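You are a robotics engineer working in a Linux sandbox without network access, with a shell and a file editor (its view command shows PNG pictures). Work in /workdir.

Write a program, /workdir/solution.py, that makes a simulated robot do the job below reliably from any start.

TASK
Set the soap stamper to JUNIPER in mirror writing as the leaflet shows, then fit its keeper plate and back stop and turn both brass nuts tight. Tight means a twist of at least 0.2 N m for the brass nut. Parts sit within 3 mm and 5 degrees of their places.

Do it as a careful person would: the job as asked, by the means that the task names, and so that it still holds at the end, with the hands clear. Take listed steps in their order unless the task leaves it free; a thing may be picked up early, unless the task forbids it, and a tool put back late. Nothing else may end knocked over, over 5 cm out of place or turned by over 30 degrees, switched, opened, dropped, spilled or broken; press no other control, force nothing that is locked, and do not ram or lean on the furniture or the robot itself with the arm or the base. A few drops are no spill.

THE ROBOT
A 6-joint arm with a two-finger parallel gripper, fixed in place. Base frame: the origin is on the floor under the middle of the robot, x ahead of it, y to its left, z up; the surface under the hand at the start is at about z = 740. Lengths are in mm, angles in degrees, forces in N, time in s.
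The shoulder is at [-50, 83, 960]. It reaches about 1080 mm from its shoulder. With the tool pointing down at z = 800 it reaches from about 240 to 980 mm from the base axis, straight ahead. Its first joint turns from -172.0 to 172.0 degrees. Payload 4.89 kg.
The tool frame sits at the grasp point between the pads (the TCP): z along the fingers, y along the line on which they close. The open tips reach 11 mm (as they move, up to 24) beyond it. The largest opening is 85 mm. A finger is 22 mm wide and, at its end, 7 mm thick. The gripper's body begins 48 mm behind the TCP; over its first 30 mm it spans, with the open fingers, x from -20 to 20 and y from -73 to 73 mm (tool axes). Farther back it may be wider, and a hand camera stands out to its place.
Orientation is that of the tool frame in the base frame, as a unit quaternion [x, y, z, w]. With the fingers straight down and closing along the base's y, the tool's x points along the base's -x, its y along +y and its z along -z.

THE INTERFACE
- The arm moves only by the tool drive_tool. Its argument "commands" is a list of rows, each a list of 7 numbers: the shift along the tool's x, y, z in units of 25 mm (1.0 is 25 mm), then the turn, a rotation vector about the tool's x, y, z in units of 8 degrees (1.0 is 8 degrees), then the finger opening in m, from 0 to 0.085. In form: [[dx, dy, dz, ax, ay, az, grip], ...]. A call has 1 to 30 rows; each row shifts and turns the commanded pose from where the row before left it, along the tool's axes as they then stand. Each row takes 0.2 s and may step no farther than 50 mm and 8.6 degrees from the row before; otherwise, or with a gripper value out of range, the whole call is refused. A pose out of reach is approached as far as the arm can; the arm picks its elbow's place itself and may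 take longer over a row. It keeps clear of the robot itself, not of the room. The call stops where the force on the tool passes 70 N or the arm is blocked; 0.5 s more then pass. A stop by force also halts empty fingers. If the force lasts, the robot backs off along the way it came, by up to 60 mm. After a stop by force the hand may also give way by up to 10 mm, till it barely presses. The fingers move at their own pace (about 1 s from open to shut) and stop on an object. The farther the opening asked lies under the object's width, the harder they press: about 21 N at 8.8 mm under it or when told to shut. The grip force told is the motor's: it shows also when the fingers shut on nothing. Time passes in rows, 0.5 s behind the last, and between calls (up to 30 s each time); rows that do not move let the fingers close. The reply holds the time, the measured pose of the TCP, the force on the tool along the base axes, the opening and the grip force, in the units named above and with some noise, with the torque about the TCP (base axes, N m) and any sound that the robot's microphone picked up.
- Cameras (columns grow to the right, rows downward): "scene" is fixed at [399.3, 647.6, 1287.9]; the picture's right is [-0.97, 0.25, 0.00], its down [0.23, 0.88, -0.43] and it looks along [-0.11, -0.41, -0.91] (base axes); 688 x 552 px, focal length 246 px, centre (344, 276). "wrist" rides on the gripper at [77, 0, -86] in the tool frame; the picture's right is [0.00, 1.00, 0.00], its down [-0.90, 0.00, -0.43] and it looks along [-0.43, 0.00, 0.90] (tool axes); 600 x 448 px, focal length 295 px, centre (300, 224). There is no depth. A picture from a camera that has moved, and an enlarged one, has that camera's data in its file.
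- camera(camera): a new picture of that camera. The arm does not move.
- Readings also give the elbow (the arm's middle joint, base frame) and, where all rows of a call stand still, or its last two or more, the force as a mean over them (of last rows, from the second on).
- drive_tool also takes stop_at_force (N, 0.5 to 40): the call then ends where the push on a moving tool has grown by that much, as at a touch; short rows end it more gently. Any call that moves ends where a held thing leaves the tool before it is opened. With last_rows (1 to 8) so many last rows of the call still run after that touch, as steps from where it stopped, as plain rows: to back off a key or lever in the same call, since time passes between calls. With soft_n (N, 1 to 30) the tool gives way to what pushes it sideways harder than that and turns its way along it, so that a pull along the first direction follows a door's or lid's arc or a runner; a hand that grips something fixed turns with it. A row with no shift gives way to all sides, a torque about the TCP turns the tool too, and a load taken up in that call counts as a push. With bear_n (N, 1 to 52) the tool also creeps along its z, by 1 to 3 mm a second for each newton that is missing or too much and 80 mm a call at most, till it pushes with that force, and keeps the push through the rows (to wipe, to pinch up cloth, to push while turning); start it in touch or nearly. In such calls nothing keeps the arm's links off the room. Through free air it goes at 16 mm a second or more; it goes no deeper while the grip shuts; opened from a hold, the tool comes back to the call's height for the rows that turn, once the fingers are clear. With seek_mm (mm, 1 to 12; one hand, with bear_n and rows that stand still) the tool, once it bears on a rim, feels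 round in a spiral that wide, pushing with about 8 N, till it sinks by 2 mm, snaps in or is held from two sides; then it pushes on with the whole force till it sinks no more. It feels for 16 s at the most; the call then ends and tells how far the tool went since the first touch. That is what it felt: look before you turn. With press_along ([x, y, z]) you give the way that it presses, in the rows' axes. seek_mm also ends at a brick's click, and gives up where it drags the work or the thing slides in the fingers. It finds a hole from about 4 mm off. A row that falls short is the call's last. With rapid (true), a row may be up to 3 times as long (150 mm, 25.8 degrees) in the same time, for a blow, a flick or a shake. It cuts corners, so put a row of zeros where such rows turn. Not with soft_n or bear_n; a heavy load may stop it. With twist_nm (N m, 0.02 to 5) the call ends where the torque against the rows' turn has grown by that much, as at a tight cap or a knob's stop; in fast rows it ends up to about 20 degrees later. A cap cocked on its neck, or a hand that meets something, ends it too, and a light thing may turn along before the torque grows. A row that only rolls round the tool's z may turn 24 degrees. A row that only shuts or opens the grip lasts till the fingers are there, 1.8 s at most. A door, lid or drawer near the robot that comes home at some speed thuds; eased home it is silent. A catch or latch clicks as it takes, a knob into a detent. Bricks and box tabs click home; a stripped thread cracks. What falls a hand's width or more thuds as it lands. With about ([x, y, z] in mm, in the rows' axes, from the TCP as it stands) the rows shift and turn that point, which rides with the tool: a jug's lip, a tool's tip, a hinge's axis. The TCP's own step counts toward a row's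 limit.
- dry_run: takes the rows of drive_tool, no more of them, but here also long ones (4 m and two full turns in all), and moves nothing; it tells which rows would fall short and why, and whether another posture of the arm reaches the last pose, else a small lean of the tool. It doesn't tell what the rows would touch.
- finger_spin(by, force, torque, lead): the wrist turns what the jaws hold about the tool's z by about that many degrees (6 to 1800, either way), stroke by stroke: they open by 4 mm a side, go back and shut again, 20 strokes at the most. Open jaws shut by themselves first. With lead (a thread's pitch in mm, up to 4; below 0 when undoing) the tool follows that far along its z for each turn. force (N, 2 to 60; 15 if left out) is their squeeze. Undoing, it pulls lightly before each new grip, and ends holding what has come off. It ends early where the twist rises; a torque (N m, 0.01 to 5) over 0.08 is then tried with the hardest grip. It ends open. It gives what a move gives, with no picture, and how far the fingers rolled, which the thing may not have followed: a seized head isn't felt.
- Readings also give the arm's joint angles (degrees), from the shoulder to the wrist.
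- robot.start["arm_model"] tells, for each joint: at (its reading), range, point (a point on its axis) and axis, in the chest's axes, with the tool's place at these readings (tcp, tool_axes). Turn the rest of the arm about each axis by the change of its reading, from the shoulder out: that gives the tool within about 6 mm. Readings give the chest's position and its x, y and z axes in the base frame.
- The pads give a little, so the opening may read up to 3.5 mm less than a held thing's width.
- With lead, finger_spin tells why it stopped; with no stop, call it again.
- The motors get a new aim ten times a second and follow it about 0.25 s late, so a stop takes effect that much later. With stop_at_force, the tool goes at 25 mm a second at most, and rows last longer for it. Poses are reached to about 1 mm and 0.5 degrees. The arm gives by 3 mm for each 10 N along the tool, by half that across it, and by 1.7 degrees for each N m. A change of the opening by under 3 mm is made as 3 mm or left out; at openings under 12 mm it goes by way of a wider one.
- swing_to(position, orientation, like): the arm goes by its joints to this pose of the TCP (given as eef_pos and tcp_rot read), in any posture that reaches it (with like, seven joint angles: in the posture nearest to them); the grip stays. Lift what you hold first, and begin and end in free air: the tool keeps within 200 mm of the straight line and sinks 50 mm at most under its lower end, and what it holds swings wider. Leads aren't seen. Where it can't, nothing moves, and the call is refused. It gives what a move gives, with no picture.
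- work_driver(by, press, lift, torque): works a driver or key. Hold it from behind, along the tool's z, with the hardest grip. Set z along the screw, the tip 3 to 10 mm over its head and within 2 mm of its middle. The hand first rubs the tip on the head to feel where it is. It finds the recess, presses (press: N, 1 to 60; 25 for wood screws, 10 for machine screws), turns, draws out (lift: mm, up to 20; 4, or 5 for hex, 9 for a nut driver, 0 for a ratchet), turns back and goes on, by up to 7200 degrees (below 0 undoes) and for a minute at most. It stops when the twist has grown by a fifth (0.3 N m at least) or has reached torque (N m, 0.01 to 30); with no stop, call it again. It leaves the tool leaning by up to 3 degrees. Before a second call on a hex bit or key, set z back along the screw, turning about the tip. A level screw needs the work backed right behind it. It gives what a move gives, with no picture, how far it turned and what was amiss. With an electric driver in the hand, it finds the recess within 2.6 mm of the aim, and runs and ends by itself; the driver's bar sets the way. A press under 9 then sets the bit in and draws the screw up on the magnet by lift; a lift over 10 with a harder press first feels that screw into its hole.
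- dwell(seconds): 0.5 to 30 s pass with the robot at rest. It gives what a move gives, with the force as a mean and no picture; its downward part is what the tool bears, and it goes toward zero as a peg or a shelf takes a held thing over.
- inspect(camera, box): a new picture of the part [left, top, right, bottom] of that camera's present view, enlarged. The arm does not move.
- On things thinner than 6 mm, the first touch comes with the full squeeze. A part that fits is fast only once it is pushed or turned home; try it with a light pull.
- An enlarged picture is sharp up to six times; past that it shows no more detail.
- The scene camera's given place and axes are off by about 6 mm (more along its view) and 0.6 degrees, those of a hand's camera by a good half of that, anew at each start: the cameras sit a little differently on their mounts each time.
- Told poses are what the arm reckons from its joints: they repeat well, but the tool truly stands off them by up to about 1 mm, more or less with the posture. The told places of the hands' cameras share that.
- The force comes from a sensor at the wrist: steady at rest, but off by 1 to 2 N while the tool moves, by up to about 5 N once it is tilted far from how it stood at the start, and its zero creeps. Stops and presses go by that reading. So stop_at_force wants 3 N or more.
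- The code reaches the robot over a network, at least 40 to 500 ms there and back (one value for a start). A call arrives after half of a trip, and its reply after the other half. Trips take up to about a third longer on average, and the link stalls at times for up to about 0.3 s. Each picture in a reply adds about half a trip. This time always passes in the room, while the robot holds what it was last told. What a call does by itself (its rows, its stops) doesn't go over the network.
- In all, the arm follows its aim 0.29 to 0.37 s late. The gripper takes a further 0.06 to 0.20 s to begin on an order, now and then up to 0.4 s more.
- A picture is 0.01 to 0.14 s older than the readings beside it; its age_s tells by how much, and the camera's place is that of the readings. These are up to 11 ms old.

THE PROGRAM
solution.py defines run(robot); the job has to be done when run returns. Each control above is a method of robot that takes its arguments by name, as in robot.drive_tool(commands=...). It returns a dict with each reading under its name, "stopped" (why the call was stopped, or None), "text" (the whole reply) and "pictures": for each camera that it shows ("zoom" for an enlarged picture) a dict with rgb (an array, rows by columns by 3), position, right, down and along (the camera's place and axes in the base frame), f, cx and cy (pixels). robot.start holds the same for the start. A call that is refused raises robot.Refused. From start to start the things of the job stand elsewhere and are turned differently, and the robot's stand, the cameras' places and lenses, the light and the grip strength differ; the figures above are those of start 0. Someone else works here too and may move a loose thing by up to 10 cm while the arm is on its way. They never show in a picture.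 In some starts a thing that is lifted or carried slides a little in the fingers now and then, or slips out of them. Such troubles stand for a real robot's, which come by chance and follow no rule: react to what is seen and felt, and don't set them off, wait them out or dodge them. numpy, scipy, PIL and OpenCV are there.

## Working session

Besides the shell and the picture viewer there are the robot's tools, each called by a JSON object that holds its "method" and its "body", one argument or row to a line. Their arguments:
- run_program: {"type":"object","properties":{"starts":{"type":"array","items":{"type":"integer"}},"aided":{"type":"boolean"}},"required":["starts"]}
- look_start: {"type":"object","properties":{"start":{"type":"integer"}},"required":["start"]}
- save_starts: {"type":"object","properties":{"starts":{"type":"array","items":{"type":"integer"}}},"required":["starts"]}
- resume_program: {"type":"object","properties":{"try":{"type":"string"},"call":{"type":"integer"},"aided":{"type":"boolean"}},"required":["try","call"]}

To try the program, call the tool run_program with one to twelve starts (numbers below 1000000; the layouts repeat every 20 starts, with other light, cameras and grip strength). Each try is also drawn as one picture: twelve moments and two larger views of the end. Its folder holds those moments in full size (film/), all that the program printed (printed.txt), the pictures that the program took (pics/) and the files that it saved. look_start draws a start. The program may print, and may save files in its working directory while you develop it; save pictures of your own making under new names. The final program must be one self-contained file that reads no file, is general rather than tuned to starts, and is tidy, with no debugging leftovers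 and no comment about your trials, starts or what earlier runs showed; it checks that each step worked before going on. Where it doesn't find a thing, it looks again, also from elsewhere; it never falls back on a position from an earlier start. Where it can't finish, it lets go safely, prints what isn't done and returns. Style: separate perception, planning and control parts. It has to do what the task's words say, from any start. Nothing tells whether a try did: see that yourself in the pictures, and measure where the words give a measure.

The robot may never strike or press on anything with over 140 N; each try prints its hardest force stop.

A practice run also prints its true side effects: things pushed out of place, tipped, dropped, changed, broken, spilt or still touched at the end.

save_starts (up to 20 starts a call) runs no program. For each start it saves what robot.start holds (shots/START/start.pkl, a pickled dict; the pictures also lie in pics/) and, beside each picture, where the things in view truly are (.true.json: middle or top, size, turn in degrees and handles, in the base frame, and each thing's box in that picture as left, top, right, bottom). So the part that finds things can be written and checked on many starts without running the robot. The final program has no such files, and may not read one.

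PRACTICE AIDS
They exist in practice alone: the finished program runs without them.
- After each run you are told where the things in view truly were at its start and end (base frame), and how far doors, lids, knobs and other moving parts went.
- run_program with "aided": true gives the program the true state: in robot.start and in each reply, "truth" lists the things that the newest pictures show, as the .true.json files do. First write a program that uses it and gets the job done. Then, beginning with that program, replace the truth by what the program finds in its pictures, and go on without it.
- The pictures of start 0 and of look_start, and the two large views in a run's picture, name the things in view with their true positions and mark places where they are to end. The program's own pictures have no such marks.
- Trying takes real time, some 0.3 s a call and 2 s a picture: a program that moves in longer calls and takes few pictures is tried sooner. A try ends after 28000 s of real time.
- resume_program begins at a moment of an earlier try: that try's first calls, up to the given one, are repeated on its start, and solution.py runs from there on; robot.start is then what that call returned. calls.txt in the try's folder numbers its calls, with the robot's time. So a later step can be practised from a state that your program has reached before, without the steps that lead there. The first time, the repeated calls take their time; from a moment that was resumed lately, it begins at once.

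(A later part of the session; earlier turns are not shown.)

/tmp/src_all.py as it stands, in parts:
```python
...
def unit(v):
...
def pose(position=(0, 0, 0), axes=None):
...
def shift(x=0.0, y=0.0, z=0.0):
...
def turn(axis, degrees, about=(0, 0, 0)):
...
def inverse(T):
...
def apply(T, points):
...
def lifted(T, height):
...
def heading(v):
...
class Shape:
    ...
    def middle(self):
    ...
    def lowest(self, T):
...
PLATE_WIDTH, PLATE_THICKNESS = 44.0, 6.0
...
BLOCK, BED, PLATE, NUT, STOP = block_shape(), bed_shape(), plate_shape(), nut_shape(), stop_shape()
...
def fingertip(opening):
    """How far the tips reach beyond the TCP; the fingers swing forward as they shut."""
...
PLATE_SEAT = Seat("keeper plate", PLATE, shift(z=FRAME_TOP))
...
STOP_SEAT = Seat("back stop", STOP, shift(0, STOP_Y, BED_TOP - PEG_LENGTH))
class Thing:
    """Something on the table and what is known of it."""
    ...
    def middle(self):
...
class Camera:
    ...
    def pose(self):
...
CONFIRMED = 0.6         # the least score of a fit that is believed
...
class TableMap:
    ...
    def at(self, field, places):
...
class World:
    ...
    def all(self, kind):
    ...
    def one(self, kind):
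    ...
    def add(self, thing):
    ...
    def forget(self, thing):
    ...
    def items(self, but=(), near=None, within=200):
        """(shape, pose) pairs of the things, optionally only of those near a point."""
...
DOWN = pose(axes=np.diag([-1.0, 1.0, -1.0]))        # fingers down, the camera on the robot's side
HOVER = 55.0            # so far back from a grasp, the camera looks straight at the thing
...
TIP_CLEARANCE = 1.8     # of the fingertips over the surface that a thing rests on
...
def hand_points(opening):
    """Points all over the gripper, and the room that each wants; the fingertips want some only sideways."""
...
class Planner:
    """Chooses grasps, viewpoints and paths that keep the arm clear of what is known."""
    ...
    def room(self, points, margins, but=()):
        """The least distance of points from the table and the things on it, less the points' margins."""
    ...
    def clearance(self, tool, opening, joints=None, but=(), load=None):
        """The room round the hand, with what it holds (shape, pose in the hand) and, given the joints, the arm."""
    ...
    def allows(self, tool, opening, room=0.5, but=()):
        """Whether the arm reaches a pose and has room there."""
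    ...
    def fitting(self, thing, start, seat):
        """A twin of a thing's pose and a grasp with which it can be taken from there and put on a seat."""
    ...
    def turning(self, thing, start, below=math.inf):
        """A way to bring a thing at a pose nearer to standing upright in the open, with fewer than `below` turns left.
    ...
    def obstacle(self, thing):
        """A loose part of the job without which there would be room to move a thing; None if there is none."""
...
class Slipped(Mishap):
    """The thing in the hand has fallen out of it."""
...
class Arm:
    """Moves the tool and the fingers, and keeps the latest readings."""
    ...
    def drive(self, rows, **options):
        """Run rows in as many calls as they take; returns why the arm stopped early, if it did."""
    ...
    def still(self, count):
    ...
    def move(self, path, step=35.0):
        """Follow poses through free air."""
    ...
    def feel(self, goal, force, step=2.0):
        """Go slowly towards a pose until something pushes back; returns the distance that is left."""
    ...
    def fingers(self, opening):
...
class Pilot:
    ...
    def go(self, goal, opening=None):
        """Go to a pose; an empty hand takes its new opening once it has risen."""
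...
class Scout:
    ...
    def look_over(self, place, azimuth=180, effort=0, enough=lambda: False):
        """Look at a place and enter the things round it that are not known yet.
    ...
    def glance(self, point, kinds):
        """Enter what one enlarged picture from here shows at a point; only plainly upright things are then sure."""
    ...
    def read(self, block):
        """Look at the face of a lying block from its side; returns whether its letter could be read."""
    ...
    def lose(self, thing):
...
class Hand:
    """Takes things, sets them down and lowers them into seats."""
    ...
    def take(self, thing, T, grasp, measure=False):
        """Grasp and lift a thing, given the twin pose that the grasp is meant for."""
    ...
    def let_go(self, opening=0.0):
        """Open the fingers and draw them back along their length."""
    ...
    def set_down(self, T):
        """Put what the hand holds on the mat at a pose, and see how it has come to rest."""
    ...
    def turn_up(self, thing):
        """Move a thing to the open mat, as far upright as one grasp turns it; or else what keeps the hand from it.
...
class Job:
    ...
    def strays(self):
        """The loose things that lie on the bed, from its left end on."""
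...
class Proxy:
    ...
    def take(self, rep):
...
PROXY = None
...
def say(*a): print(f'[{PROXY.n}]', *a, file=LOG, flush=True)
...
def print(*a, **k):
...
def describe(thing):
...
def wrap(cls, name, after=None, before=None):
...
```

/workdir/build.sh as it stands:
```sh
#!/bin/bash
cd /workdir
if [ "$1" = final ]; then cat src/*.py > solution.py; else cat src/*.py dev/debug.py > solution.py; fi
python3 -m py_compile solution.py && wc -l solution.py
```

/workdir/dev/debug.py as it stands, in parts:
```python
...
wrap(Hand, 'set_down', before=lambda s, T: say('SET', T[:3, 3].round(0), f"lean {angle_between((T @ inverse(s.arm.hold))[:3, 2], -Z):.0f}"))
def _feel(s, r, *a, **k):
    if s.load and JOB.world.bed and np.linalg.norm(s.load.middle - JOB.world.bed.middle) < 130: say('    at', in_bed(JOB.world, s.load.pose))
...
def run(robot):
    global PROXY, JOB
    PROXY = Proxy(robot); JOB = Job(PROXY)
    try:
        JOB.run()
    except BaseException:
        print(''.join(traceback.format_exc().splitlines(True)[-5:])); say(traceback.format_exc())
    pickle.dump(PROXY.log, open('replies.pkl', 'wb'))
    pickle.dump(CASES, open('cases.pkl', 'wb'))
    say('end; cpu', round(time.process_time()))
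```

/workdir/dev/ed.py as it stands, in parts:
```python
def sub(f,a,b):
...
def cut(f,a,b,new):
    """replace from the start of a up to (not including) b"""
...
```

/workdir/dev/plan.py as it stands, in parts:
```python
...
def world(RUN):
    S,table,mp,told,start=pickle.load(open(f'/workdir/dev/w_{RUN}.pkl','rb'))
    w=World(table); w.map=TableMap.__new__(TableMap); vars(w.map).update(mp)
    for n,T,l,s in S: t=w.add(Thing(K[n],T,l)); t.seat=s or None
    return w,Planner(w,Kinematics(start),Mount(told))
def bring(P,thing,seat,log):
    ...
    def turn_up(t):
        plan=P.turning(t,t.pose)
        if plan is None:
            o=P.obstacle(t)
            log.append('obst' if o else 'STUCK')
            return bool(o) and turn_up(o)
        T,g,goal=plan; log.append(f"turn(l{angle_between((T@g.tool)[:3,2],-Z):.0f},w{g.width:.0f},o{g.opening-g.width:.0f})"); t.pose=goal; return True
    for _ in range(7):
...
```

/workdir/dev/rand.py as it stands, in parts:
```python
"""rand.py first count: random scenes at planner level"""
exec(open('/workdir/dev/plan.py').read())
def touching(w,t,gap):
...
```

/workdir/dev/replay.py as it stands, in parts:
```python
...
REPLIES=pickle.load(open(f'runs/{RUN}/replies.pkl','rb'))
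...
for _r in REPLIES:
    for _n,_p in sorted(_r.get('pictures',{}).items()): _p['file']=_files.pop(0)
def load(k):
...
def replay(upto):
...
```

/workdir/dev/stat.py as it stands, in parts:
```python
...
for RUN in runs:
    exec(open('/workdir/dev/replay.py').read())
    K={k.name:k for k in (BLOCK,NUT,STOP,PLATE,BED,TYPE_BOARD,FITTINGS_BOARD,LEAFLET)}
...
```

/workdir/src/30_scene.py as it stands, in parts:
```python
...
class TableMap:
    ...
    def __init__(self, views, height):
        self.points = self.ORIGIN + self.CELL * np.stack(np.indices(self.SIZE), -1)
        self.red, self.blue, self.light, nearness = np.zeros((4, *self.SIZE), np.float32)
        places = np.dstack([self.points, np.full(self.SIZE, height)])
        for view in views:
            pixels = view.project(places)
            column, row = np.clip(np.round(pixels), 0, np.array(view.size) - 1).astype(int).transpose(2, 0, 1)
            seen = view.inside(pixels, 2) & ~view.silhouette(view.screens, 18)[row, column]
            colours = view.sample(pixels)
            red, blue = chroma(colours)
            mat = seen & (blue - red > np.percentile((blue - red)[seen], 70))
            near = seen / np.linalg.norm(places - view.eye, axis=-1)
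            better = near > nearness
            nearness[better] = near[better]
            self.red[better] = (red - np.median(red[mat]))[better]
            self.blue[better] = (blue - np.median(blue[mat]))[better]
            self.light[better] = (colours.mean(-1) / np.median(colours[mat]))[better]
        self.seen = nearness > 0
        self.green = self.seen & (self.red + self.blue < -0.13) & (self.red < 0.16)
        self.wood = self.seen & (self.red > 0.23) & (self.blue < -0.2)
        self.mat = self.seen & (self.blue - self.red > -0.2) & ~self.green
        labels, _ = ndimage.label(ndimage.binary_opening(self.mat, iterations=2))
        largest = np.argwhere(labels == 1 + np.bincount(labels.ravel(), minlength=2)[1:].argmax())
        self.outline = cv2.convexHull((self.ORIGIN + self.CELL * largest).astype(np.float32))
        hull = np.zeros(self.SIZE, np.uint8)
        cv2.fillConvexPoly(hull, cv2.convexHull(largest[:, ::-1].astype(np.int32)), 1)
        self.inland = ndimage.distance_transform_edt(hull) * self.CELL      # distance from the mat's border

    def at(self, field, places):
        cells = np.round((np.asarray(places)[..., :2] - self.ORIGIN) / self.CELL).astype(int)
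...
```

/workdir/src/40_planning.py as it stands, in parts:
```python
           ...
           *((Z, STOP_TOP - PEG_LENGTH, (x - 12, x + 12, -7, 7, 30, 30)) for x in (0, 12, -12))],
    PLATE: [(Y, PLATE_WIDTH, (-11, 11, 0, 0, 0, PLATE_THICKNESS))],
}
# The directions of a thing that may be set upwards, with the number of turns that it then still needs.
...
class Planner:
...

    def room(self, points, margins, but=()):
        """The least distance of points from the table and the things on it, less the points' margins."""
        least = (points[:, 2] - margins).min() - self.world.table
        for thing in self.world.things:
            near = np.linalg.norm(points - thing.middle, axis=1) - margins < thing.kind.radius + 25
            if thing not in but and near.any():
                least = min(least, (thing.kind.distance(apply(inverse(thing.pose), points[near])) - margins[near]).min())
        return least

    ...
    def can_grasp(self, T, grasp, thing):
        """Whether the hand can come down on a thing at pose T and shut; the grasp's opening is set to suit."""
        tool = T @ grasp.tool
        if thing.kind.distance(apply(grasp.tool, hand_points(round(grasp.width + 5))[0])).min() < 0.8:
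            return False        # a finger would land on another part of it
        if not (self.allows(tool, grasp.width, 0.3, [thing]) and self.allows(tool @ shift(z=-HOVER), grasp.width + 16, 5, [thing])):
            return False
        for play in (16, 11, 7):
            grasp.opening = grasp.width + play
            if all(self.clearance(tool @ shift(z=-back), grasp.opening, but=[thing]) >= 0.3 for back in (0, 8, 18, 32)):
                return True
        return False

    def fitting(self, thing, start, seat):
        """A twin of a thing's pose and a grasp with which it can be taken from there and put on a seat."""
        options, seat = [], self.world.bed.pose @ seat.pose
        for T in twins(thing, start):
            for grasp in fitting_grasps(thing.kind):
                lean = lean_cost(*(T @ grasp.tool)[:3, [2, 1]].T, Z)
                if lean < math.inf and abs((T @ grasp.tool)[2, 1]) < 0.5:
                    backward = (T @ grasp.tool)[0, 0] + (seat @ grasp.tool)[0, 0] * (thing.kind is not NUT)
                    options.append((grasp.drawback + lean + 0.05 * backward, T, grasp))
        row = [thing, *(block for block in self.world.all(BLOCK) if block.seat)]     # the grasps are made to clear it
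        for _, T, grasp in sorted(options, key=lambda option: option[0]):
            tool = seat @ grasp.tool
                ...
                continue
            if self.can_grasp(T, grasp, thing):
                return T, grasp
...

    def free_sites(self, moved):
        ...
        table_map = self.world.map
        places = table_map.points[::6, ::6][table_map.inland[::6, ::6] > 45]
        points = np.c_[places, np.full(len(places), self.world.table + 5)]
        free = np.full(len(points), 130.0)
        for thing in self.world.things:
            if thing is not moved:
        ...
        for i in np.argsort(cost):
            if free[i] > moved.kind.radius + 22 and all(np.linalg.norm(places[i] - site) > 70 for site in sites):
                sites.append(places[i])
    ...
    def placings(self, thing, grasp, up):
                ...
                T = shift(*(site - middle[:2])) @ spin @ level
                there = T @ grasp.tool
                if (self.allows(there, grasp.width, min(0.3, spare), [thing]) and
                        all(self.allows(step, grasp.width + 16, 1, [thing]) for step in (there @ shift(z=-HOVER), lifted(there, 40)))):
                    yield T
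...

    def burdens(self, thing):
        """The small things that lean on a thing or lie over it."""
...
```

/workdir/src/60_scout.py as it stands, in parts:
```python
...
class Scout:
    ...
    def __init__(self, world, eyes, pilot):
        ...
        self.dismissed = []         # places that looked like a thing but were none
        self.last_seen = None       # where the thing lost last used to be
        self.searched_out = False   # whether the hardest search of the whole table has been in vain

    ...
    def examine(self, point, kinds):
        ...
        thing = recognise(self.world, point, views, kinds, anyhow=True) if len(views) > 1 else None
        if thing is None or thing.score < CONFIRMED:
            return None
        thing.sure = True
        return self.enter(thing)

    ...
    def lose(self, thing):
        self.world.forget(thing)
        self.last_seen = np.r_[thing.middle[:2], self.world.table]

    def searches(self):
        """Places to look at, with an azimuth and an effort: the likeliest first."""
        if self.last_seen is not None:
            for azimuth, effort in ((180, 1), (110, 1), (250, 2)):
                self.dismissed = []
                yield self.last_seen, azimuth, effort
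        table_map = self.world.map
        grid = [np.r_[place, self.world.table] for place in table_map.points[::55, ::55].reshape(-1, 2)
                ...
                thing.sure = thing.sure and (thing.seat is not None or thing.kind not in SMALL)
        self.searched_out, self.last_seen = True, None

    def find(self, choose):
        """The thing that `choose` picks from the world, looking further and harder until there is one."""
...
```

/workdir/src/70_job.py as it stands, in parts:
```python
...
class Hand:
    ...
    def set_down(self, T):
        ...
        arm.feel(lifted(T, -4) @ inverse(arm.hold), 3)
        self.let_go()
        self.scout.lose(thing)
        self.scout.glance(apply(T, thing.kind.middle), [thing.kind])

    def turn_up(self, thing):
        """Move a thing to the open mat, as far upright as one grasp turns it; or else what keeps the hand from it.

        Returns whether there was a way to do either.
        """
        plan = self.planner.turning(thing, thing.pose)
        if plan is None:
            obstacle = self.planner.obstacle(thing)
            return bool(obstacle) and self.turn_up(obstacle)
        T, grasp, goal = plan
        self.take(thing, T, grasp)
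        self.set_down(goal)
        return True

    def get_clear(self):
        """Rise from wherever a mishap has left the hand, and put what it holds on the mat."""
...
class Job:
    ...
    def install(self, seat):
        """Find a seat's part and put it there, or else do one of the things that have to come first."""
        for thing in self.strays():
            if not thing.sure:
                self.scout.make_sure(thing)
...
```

```bash
cd /workdir && python3 - <<'E'
exec(open('dev/ed.py').read())
# --- planner
sub('40',"""    PLATE: [(Y, PLATE_WIDTH, (-11, 11, 0, 0, 0, PLATE_THICKNESS))],
""","""    PLATE: [(Y, PLATE_WIDTH, (-11, 11, 0, 0, 0, 3)),
            *((Y, PLATE_WIDTH / 2 - 10, (-11, 11, y, y, 0, 3)) for y in (16, -16))],      # one finger in its window
""")
cut('40',"""        tool = T @ grasp.tool
        if thing.kind.distance(apply(grasp.tool""","""    def fitting(self""",'''        tool = T @ grasp.tool
        plays = [play for play in (16, 11, 7, 5)        # with others, a finger would land on another part of it
                 if thing.kind.distance(apply(grasp.tool, hand_points(round(grasp.width + play))[0])).min() > 0.8]
        if not (5 in plays and self.allows(tool, grasp.width, 0.3, [thing]) and
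                self.allows(tool @ shift(z=-HOVER), grasp.width + 16, 5, [thing])):
            return False
        for play in plays[:-1]:
            grasp.opening = grasp.width + play
            if all(self.clearance(tool @ shift(z=-back), grasp.opening, but=[thing]) >= 0.3 for back in (0, 8, 18, 32)):
                return True
        return False

''')
sub('40',"""        places = table_map.points[::6, ::6][table_map.inland[::6, ::6] > 45]
        points = np.c_[places, np.full(len(places), self.world.table + 5)]
        free = np.full(len(points), 130.0)
""","""        places = table_map.points[::6, ::6][table_map.inland[::6, ::6] > 45]
        points = np.c_[places, np.full(len(places), self.world.table + 5)]
        free = np.minimum(table_map.at(table_map.bare, places) + 20, 130.0)
""")
sub('40',"""            if free[i] > moved.kind.radius + 22 and all(""","""            if free[i] > min(moved.kind.radius, 55) + 22 and all(""")
sub('40',"""                there = T @ grasp.tool
                if (self.allows(there, grasp.width, min(0.3, spare), [thing]) and
""","""                there, outline = T @ grasp.tool, apply(lifted(T, 0.5), thing.kind.points)
                if (self.world.map.at(self.world.map.inland, outline).min() > 8 and self.room(outline, 15, [thing], False) > 0 and
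                        self.allows(there, grasp.width, min(0.3, spare), [thing]) and
""")
sub('40','''    def room(self, points, margins, but=()):
        """The least distance of points from the table and the things on it, less the points' margins."""
        least = (points[:, 2] - margins).min() - self.world.table
''','''    def room(self, points, margins, but=(), table=True):
        """The least distance of points from the table and the things on it, less the points' margins."""
        margins = np.broadcast_to(margins, len(points))
        least = (points[:, 2] - margins).min() - self.world.table if table else math.inf
''')
sub('40','''    def burdens(self, thing):''','''    def pusher(self, thing, way, distance):
        """A pose from which the shut fingers can push a thing through its middle, as low as there is room for."""
        tips, bottom = hand_points(0)[0], thing.kind.lowest(thing.pose)
        for height, side in itertools.product((TIP_CLEARANCE, 5, 8, 11, 15, 20), (0, 180)):
            over = shift(*thing.middle[:2], bottom + height + fingertip(0)) @ turn(Z, heading(way) + side) @ DOWN
            poses = [shift(*-back * way) @ over for back in np.arange(thing.kind.radius + 20, 0, -1.5)]
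            low, high = ([thing.kind.distance(apply(inverse(thing.pose) @ lifted(T, up), tips)).min() for T in poses] for up in (0, 3))
            if min(high) > 0:
                return None
            start = poses[max(0, np.argmax(np.less(low, 3)) - 1)]
            if (all(self.clearance(shift(*along * way) @ start, 0, but=[thing]) > 0.8 for along in range(0, distance + 9, 5)) and
                    all(self.allows(shift(*along * way + up * Z) @ start, 0, 0.8, [thing])
                        for along in (0, distance + 4) for up in (0, 20, HOVER))):
                return start
        return None

    def push(self, thing):
        """The tool's first and last pose for a push that frees a thing for a grasp, or failing that moves it; or None."""
        points = apply(lifted(thing.pose, 1.5), thing.kind.points)
        contact = min(0.0, self.room(points, 0, [thing])) - 0.3
        flattest = min(thing.pose[:3, :3].T, key=lambda axis: round(abs(axis[2]), 1))
        ways, fallback = [turn(Z, heading(flattest) + angle)[:3, 0] for angle in (0, 180, 90, 270, 45, 135, 225, 315)], None
        for distance in (20, 40, 65, 100, 140):
            ways = [way for way in ways if self.world.map.at(self.world.map.inland, thing.middle + distance * way) > 45 and
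                    all(self.room(points + along * way, 0, [thing]) > contact for along in range(5, distance + 1, 5))]
            for way in ways:
                if (start := self.pusher(thing, way, distance)) is not None:
                    plan = start, shift(*(distance + 4) * way) @ start
                    fall = next((down for down in range(40) if self.room(points + distance * way - down * Z, 0, [thing]) < 1.6), 0)
                    if self.turning(thing, shift(*distance * way - fall * Z) @ thing.pose):
                        return plan
                    fallback = plan if distance <= 40 or not fallback else fallback
        return fallback

    def burdens(self, thing):''')
# --- table map
sub('30',"""      # distance from the mat's border
""","""      # distance from the mat's border
        self.bare = ndimage.distance_transform_edt(~ndimage.binary_opening(~self.mat)) * self.CELL      # from all that is on it
""")
# --- scout
sub('60',"""        self.last_seen = None       # where the thing lost last used to be
""","""        self.last_seen = []         # where the things lost last used to be
        self.newly_lost = False     # whether the last of those has not been looked for yet
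""")
sub('60',"""        self.last_seen = np.r_[thing.middle[:2], self.world.table]
""","""        self.last_seen, self.newly_lost = [np.r_[thing.middle[:2], self.world.table], *self.last_seen[:1]], True
""")
sub('60',"""        if self.last_seen is not None:
            for azimuth, effort in ((180, 1), (110, 1), (250, 2)):
                self.dismissed = []
                yield self.last_seen, azimuth, effort
""","""        for (azimuth, effort), place in itertools.product(((110, 1), (180, 1), (250, 2)), self.last_seen):
            self.dismissed = []
            yield place, azimuth, effort
""")
sub('60',"self.searched_out, self.last_seen = True, None","self.searched_out, self.last_seen = True, []")
sub('60','''    def find(self, choose):''','''    def look_for_lost(self):
        if self.newly_lost:
            self.newly_lost, self.dismissed = False, []
            self.look_over(self.last_seen[0], 180, 1)

    def find(self, choose):''')
sub('60',"""        if thing is None or thing.score < CONFIRMED:
            return None
        thing.sure = True
""","""        if thing is None or thing.score < CONFIRMED + 0.08 * (thing.shape is BLOCK):     # a shadow may pass for a blank block
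            return None
        thing.sure = True
""")
# --- job
sub('70',"""        self.let_go()
        self.scout.lose(thing)
        self.scout.glance(apply(T, thing.kind.middle), [thing.kind])
""","""        self.let_go()
        self.world.forget(thing)
        if not self.scout.glance(apply(T, thing.kind.middle), [thing.kind]):
            self.scout.lose(thing)

    def push(self, thing, start, end):
        \"\"\"Slide a thing along with the shut fingers, which go from one pose to the other.\"\"\"
        arm = self.arm
        self.pilot.go(lifted(start, HOVER))
        arm.fingers(0)
        if arm.feel(start, 7, step=4) < 3:
            arm.feel(end, 10, step=4)
            thing.pose = shift(*(arm.pose - start)[:2, 3]) @ thing.pose
            arm.move([shift(*4 * unit((start - end)[:3, 3])) @ arm.pose], step=4)
        arm.move([lifted(arm.pose, HOVER)], step=15)
        self.scout.lose(thing)
""")
cut('70','''        """Move a thing to the open mat, as far upright''','''    def get_clear''','''        """Move a thing to the open mat, as far upright as one grasp turns it.

        Where the hand cannot get at it, move what is in the way, or else push it. Returns whether anything could be done.
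        """
        if plan := self.planner.turning(thing, thing.pose):
            T, grasp, goal = plan
            self.take(thing, T, grasp)
            self.set_down(goal)
        elif obstacle := self.planner.obstacle(thing):
            self.turn_up(obstacle)
        elif plan := self.planner.push(thing):
            self.push(thing, *plan)
        else:
            return False
        return True

''')
sub('70',"""        for thing in self.strays():
            if not thing.sure:""","""        self.scout.look_for_lost()
        for thing in self.strays():
            if not thing.sure:""")
# --- debug
sub('debug',"def _feel(","""wrap(Hand, 'push', before=lambda s, t, a, b: say('PUSH', describe(t), a[:3, 3], b[:3, 3]))
INJECT = {}
_move = Arm.move
def _dropping(s, path, step=35.0):
    if s.load and len(path) > 3 and INJECT.get(s.load.kind.name) and RNG.random() < INJECT[s.load.kind.name].pop(0):
        _move(s, path[:max(1, int(len(path) * min(1, RNG.uniform(0.3, 1.25))))], step)
        thing, s.load = s.load, None
        s.fingers(s.gap + 16); s.drive(s.still(3)); say('DROPPED', describe(thing))
        raise Slipped(thing)
    _move(s, path, step)
Arm.move = _dropping
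def _feel(""")
sub('debug',"""    global PROXY, JOB
""","""    global PROXY, JOB, RNG
    RNG = np.random.default_rng(int(np.sum(robot.start['pictures']['wrist']['rgb'], dtype=np.int64)))
""")
E
./build.sh; cat > /tmp/c90.py <<'E'
import sys,time
RUN=sys.argv[1]; n=int(sys.argv[2])
OLD=True
exec(open('/workdir/dev/replay.py').read())
J=replay(n); w=J.world
pickle.dump(([(t.kind.name,t.pose,t.letter,bool(t.seat)) for t in w.things],w.table,vars(w.map),J.eyes.mount.told,{k:v for k,v in REPLIES[0].items() if k!='pictures'}),open(f'dev/w_{RUN}.pkl','wb'))
print([t.name for t in w.things])
E
python3 /tmp/c90.py 020_start90 326 & python3 /tmp/c90.py 020_start80 317; wait
```

```text
2390 solution.py
Mishap: the block R slipped from the fingers
Mishap: the keeper plate slipped from the fingers
['leaflet', 'bed', 'fittings board', 'type board', 'nut', 'nut', 'back stop', 'block L', 'block T', 'block A', 'block I', 'block N', 'block E', 'block U', 'block P', 'block J', 'block R']
['leaflet', 'bed', 'keeper plate', 'type board', 'fittings board', 'nut', 'nut', 'back stop', 'block A', 'block L', 'block T', 'block R', 'block P', 'block N', 'block E', 'block J', 'block U', 'block I']
```

```bash
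cd /workdir && python3 - <<'E'
s=open('dev/plan.py').read()
s=s.replace("vars(w.map).update(mp)\n","vars(w.map).update(mp)\n    w.map.bare = ndimage.distance_transform_edt(~ndimage.binary_opening(~w.map.mat)) * 4\n")
s=s.replace("""            log.append('obst' if o else 'STUCK')
            return bool(o) and turn_up(o)
""","""            if o: log.append('obst'); return turn_up(o)
            p=P.push(t)
            if not p: log.append('STUCK'); return False
            d=(p[1]-p[0])[:3,3]; d=d-4*unit(d); log.append(f'push{d} z{p[0][2,3]-24.2-w.table:.0f}'); t.pose=shift(*d)@t.pose
            pts=apply(lifted(t.pose,1.5),t.kind.points); t.pose=lifted(t.pose,-next((k for k in range(40) if P.room(pts-k*Z,0,[t])<1.6),0))
            return True
""")
s=s.replace("T,g,goal=plan; log.append(f\"turn(","T,g,goal=plan; log.append(f\"{t.name}->{goal[:2,3].round()} turn(")
open('dev/plan.py','w').write(s)
E
cat > /tmp/t1.py <<'E'
exec(open('/workdir/dev/plan.py').read())
ims=[]
for RUN in ('020_start90','020_start80'):
    w,P=world(RUN)
    if not w.one(PLATE): w.add(Thing(PLATE,shift(568.9,271.7,w.table)@turn(Z,-44)))
    ims.append(np.dstack([w.map.mat*255,np.clip(w.map.bare*3,0,255),np.clip(w.map.inland*3,0,255)]).astype(np.uint8)[::-1,::-1])
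    for seat in (PLATE_SEAT,STOP_SEAT):
        log=[]; t0=time.time(); print(RUN,seat.name,bring(P,w.one(seat.kind),seat,log),log,f'{time.time()-t0:.0f}s')
from PIL import Image
Image.fromarray(np.hstack(ims)).resize((1400,420)).save('/tmp/a.png')
E
python3 /tmp/t1.py
```

```text
020_start90 keeper plate True ['push[-0.1 40.   0. ] z10', 'back stop->[511.   1.] turn(l26,w40,o11)'] 44s
020_start90 back stop True ['back stop->[509. -49.] turn(l24,w40,o16)'] 0s
020_start80 keeper plate True ['keeper plate->[438. 240.] turn(l0,w12,o16)'] 0s
020_start80 back stop True [] 0s
```

View /tmp/a.png

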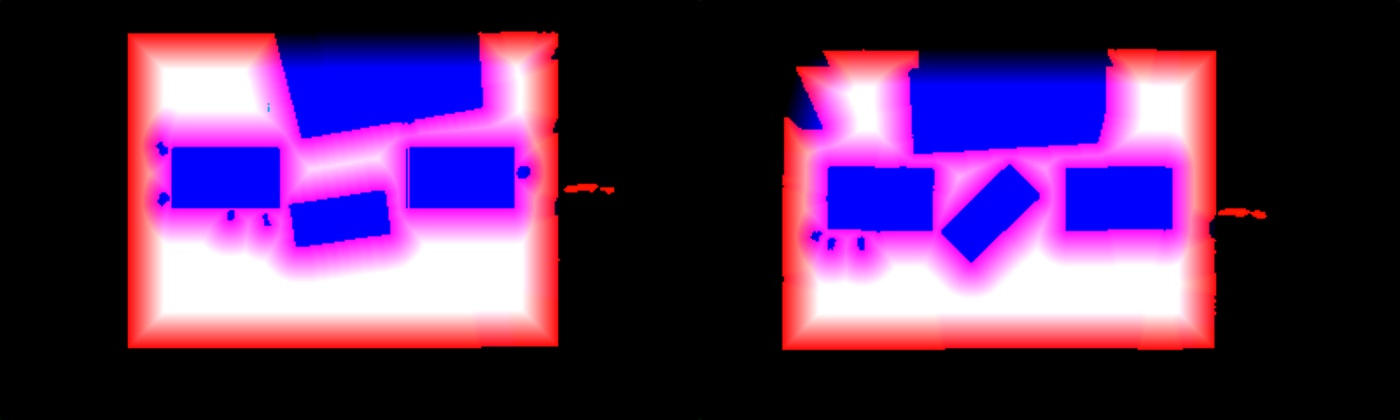

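```bash
cd /workdir && sed -i "s/^INJECT = .*/INJECT = {'keeper plate': [1.0], 'back stop': [0.8], 'nut': [0.4, 0.4], 'block': [0.08] * 10}/" dev/debug.py && ./build.sh
```

```text
2390 solution.py
```

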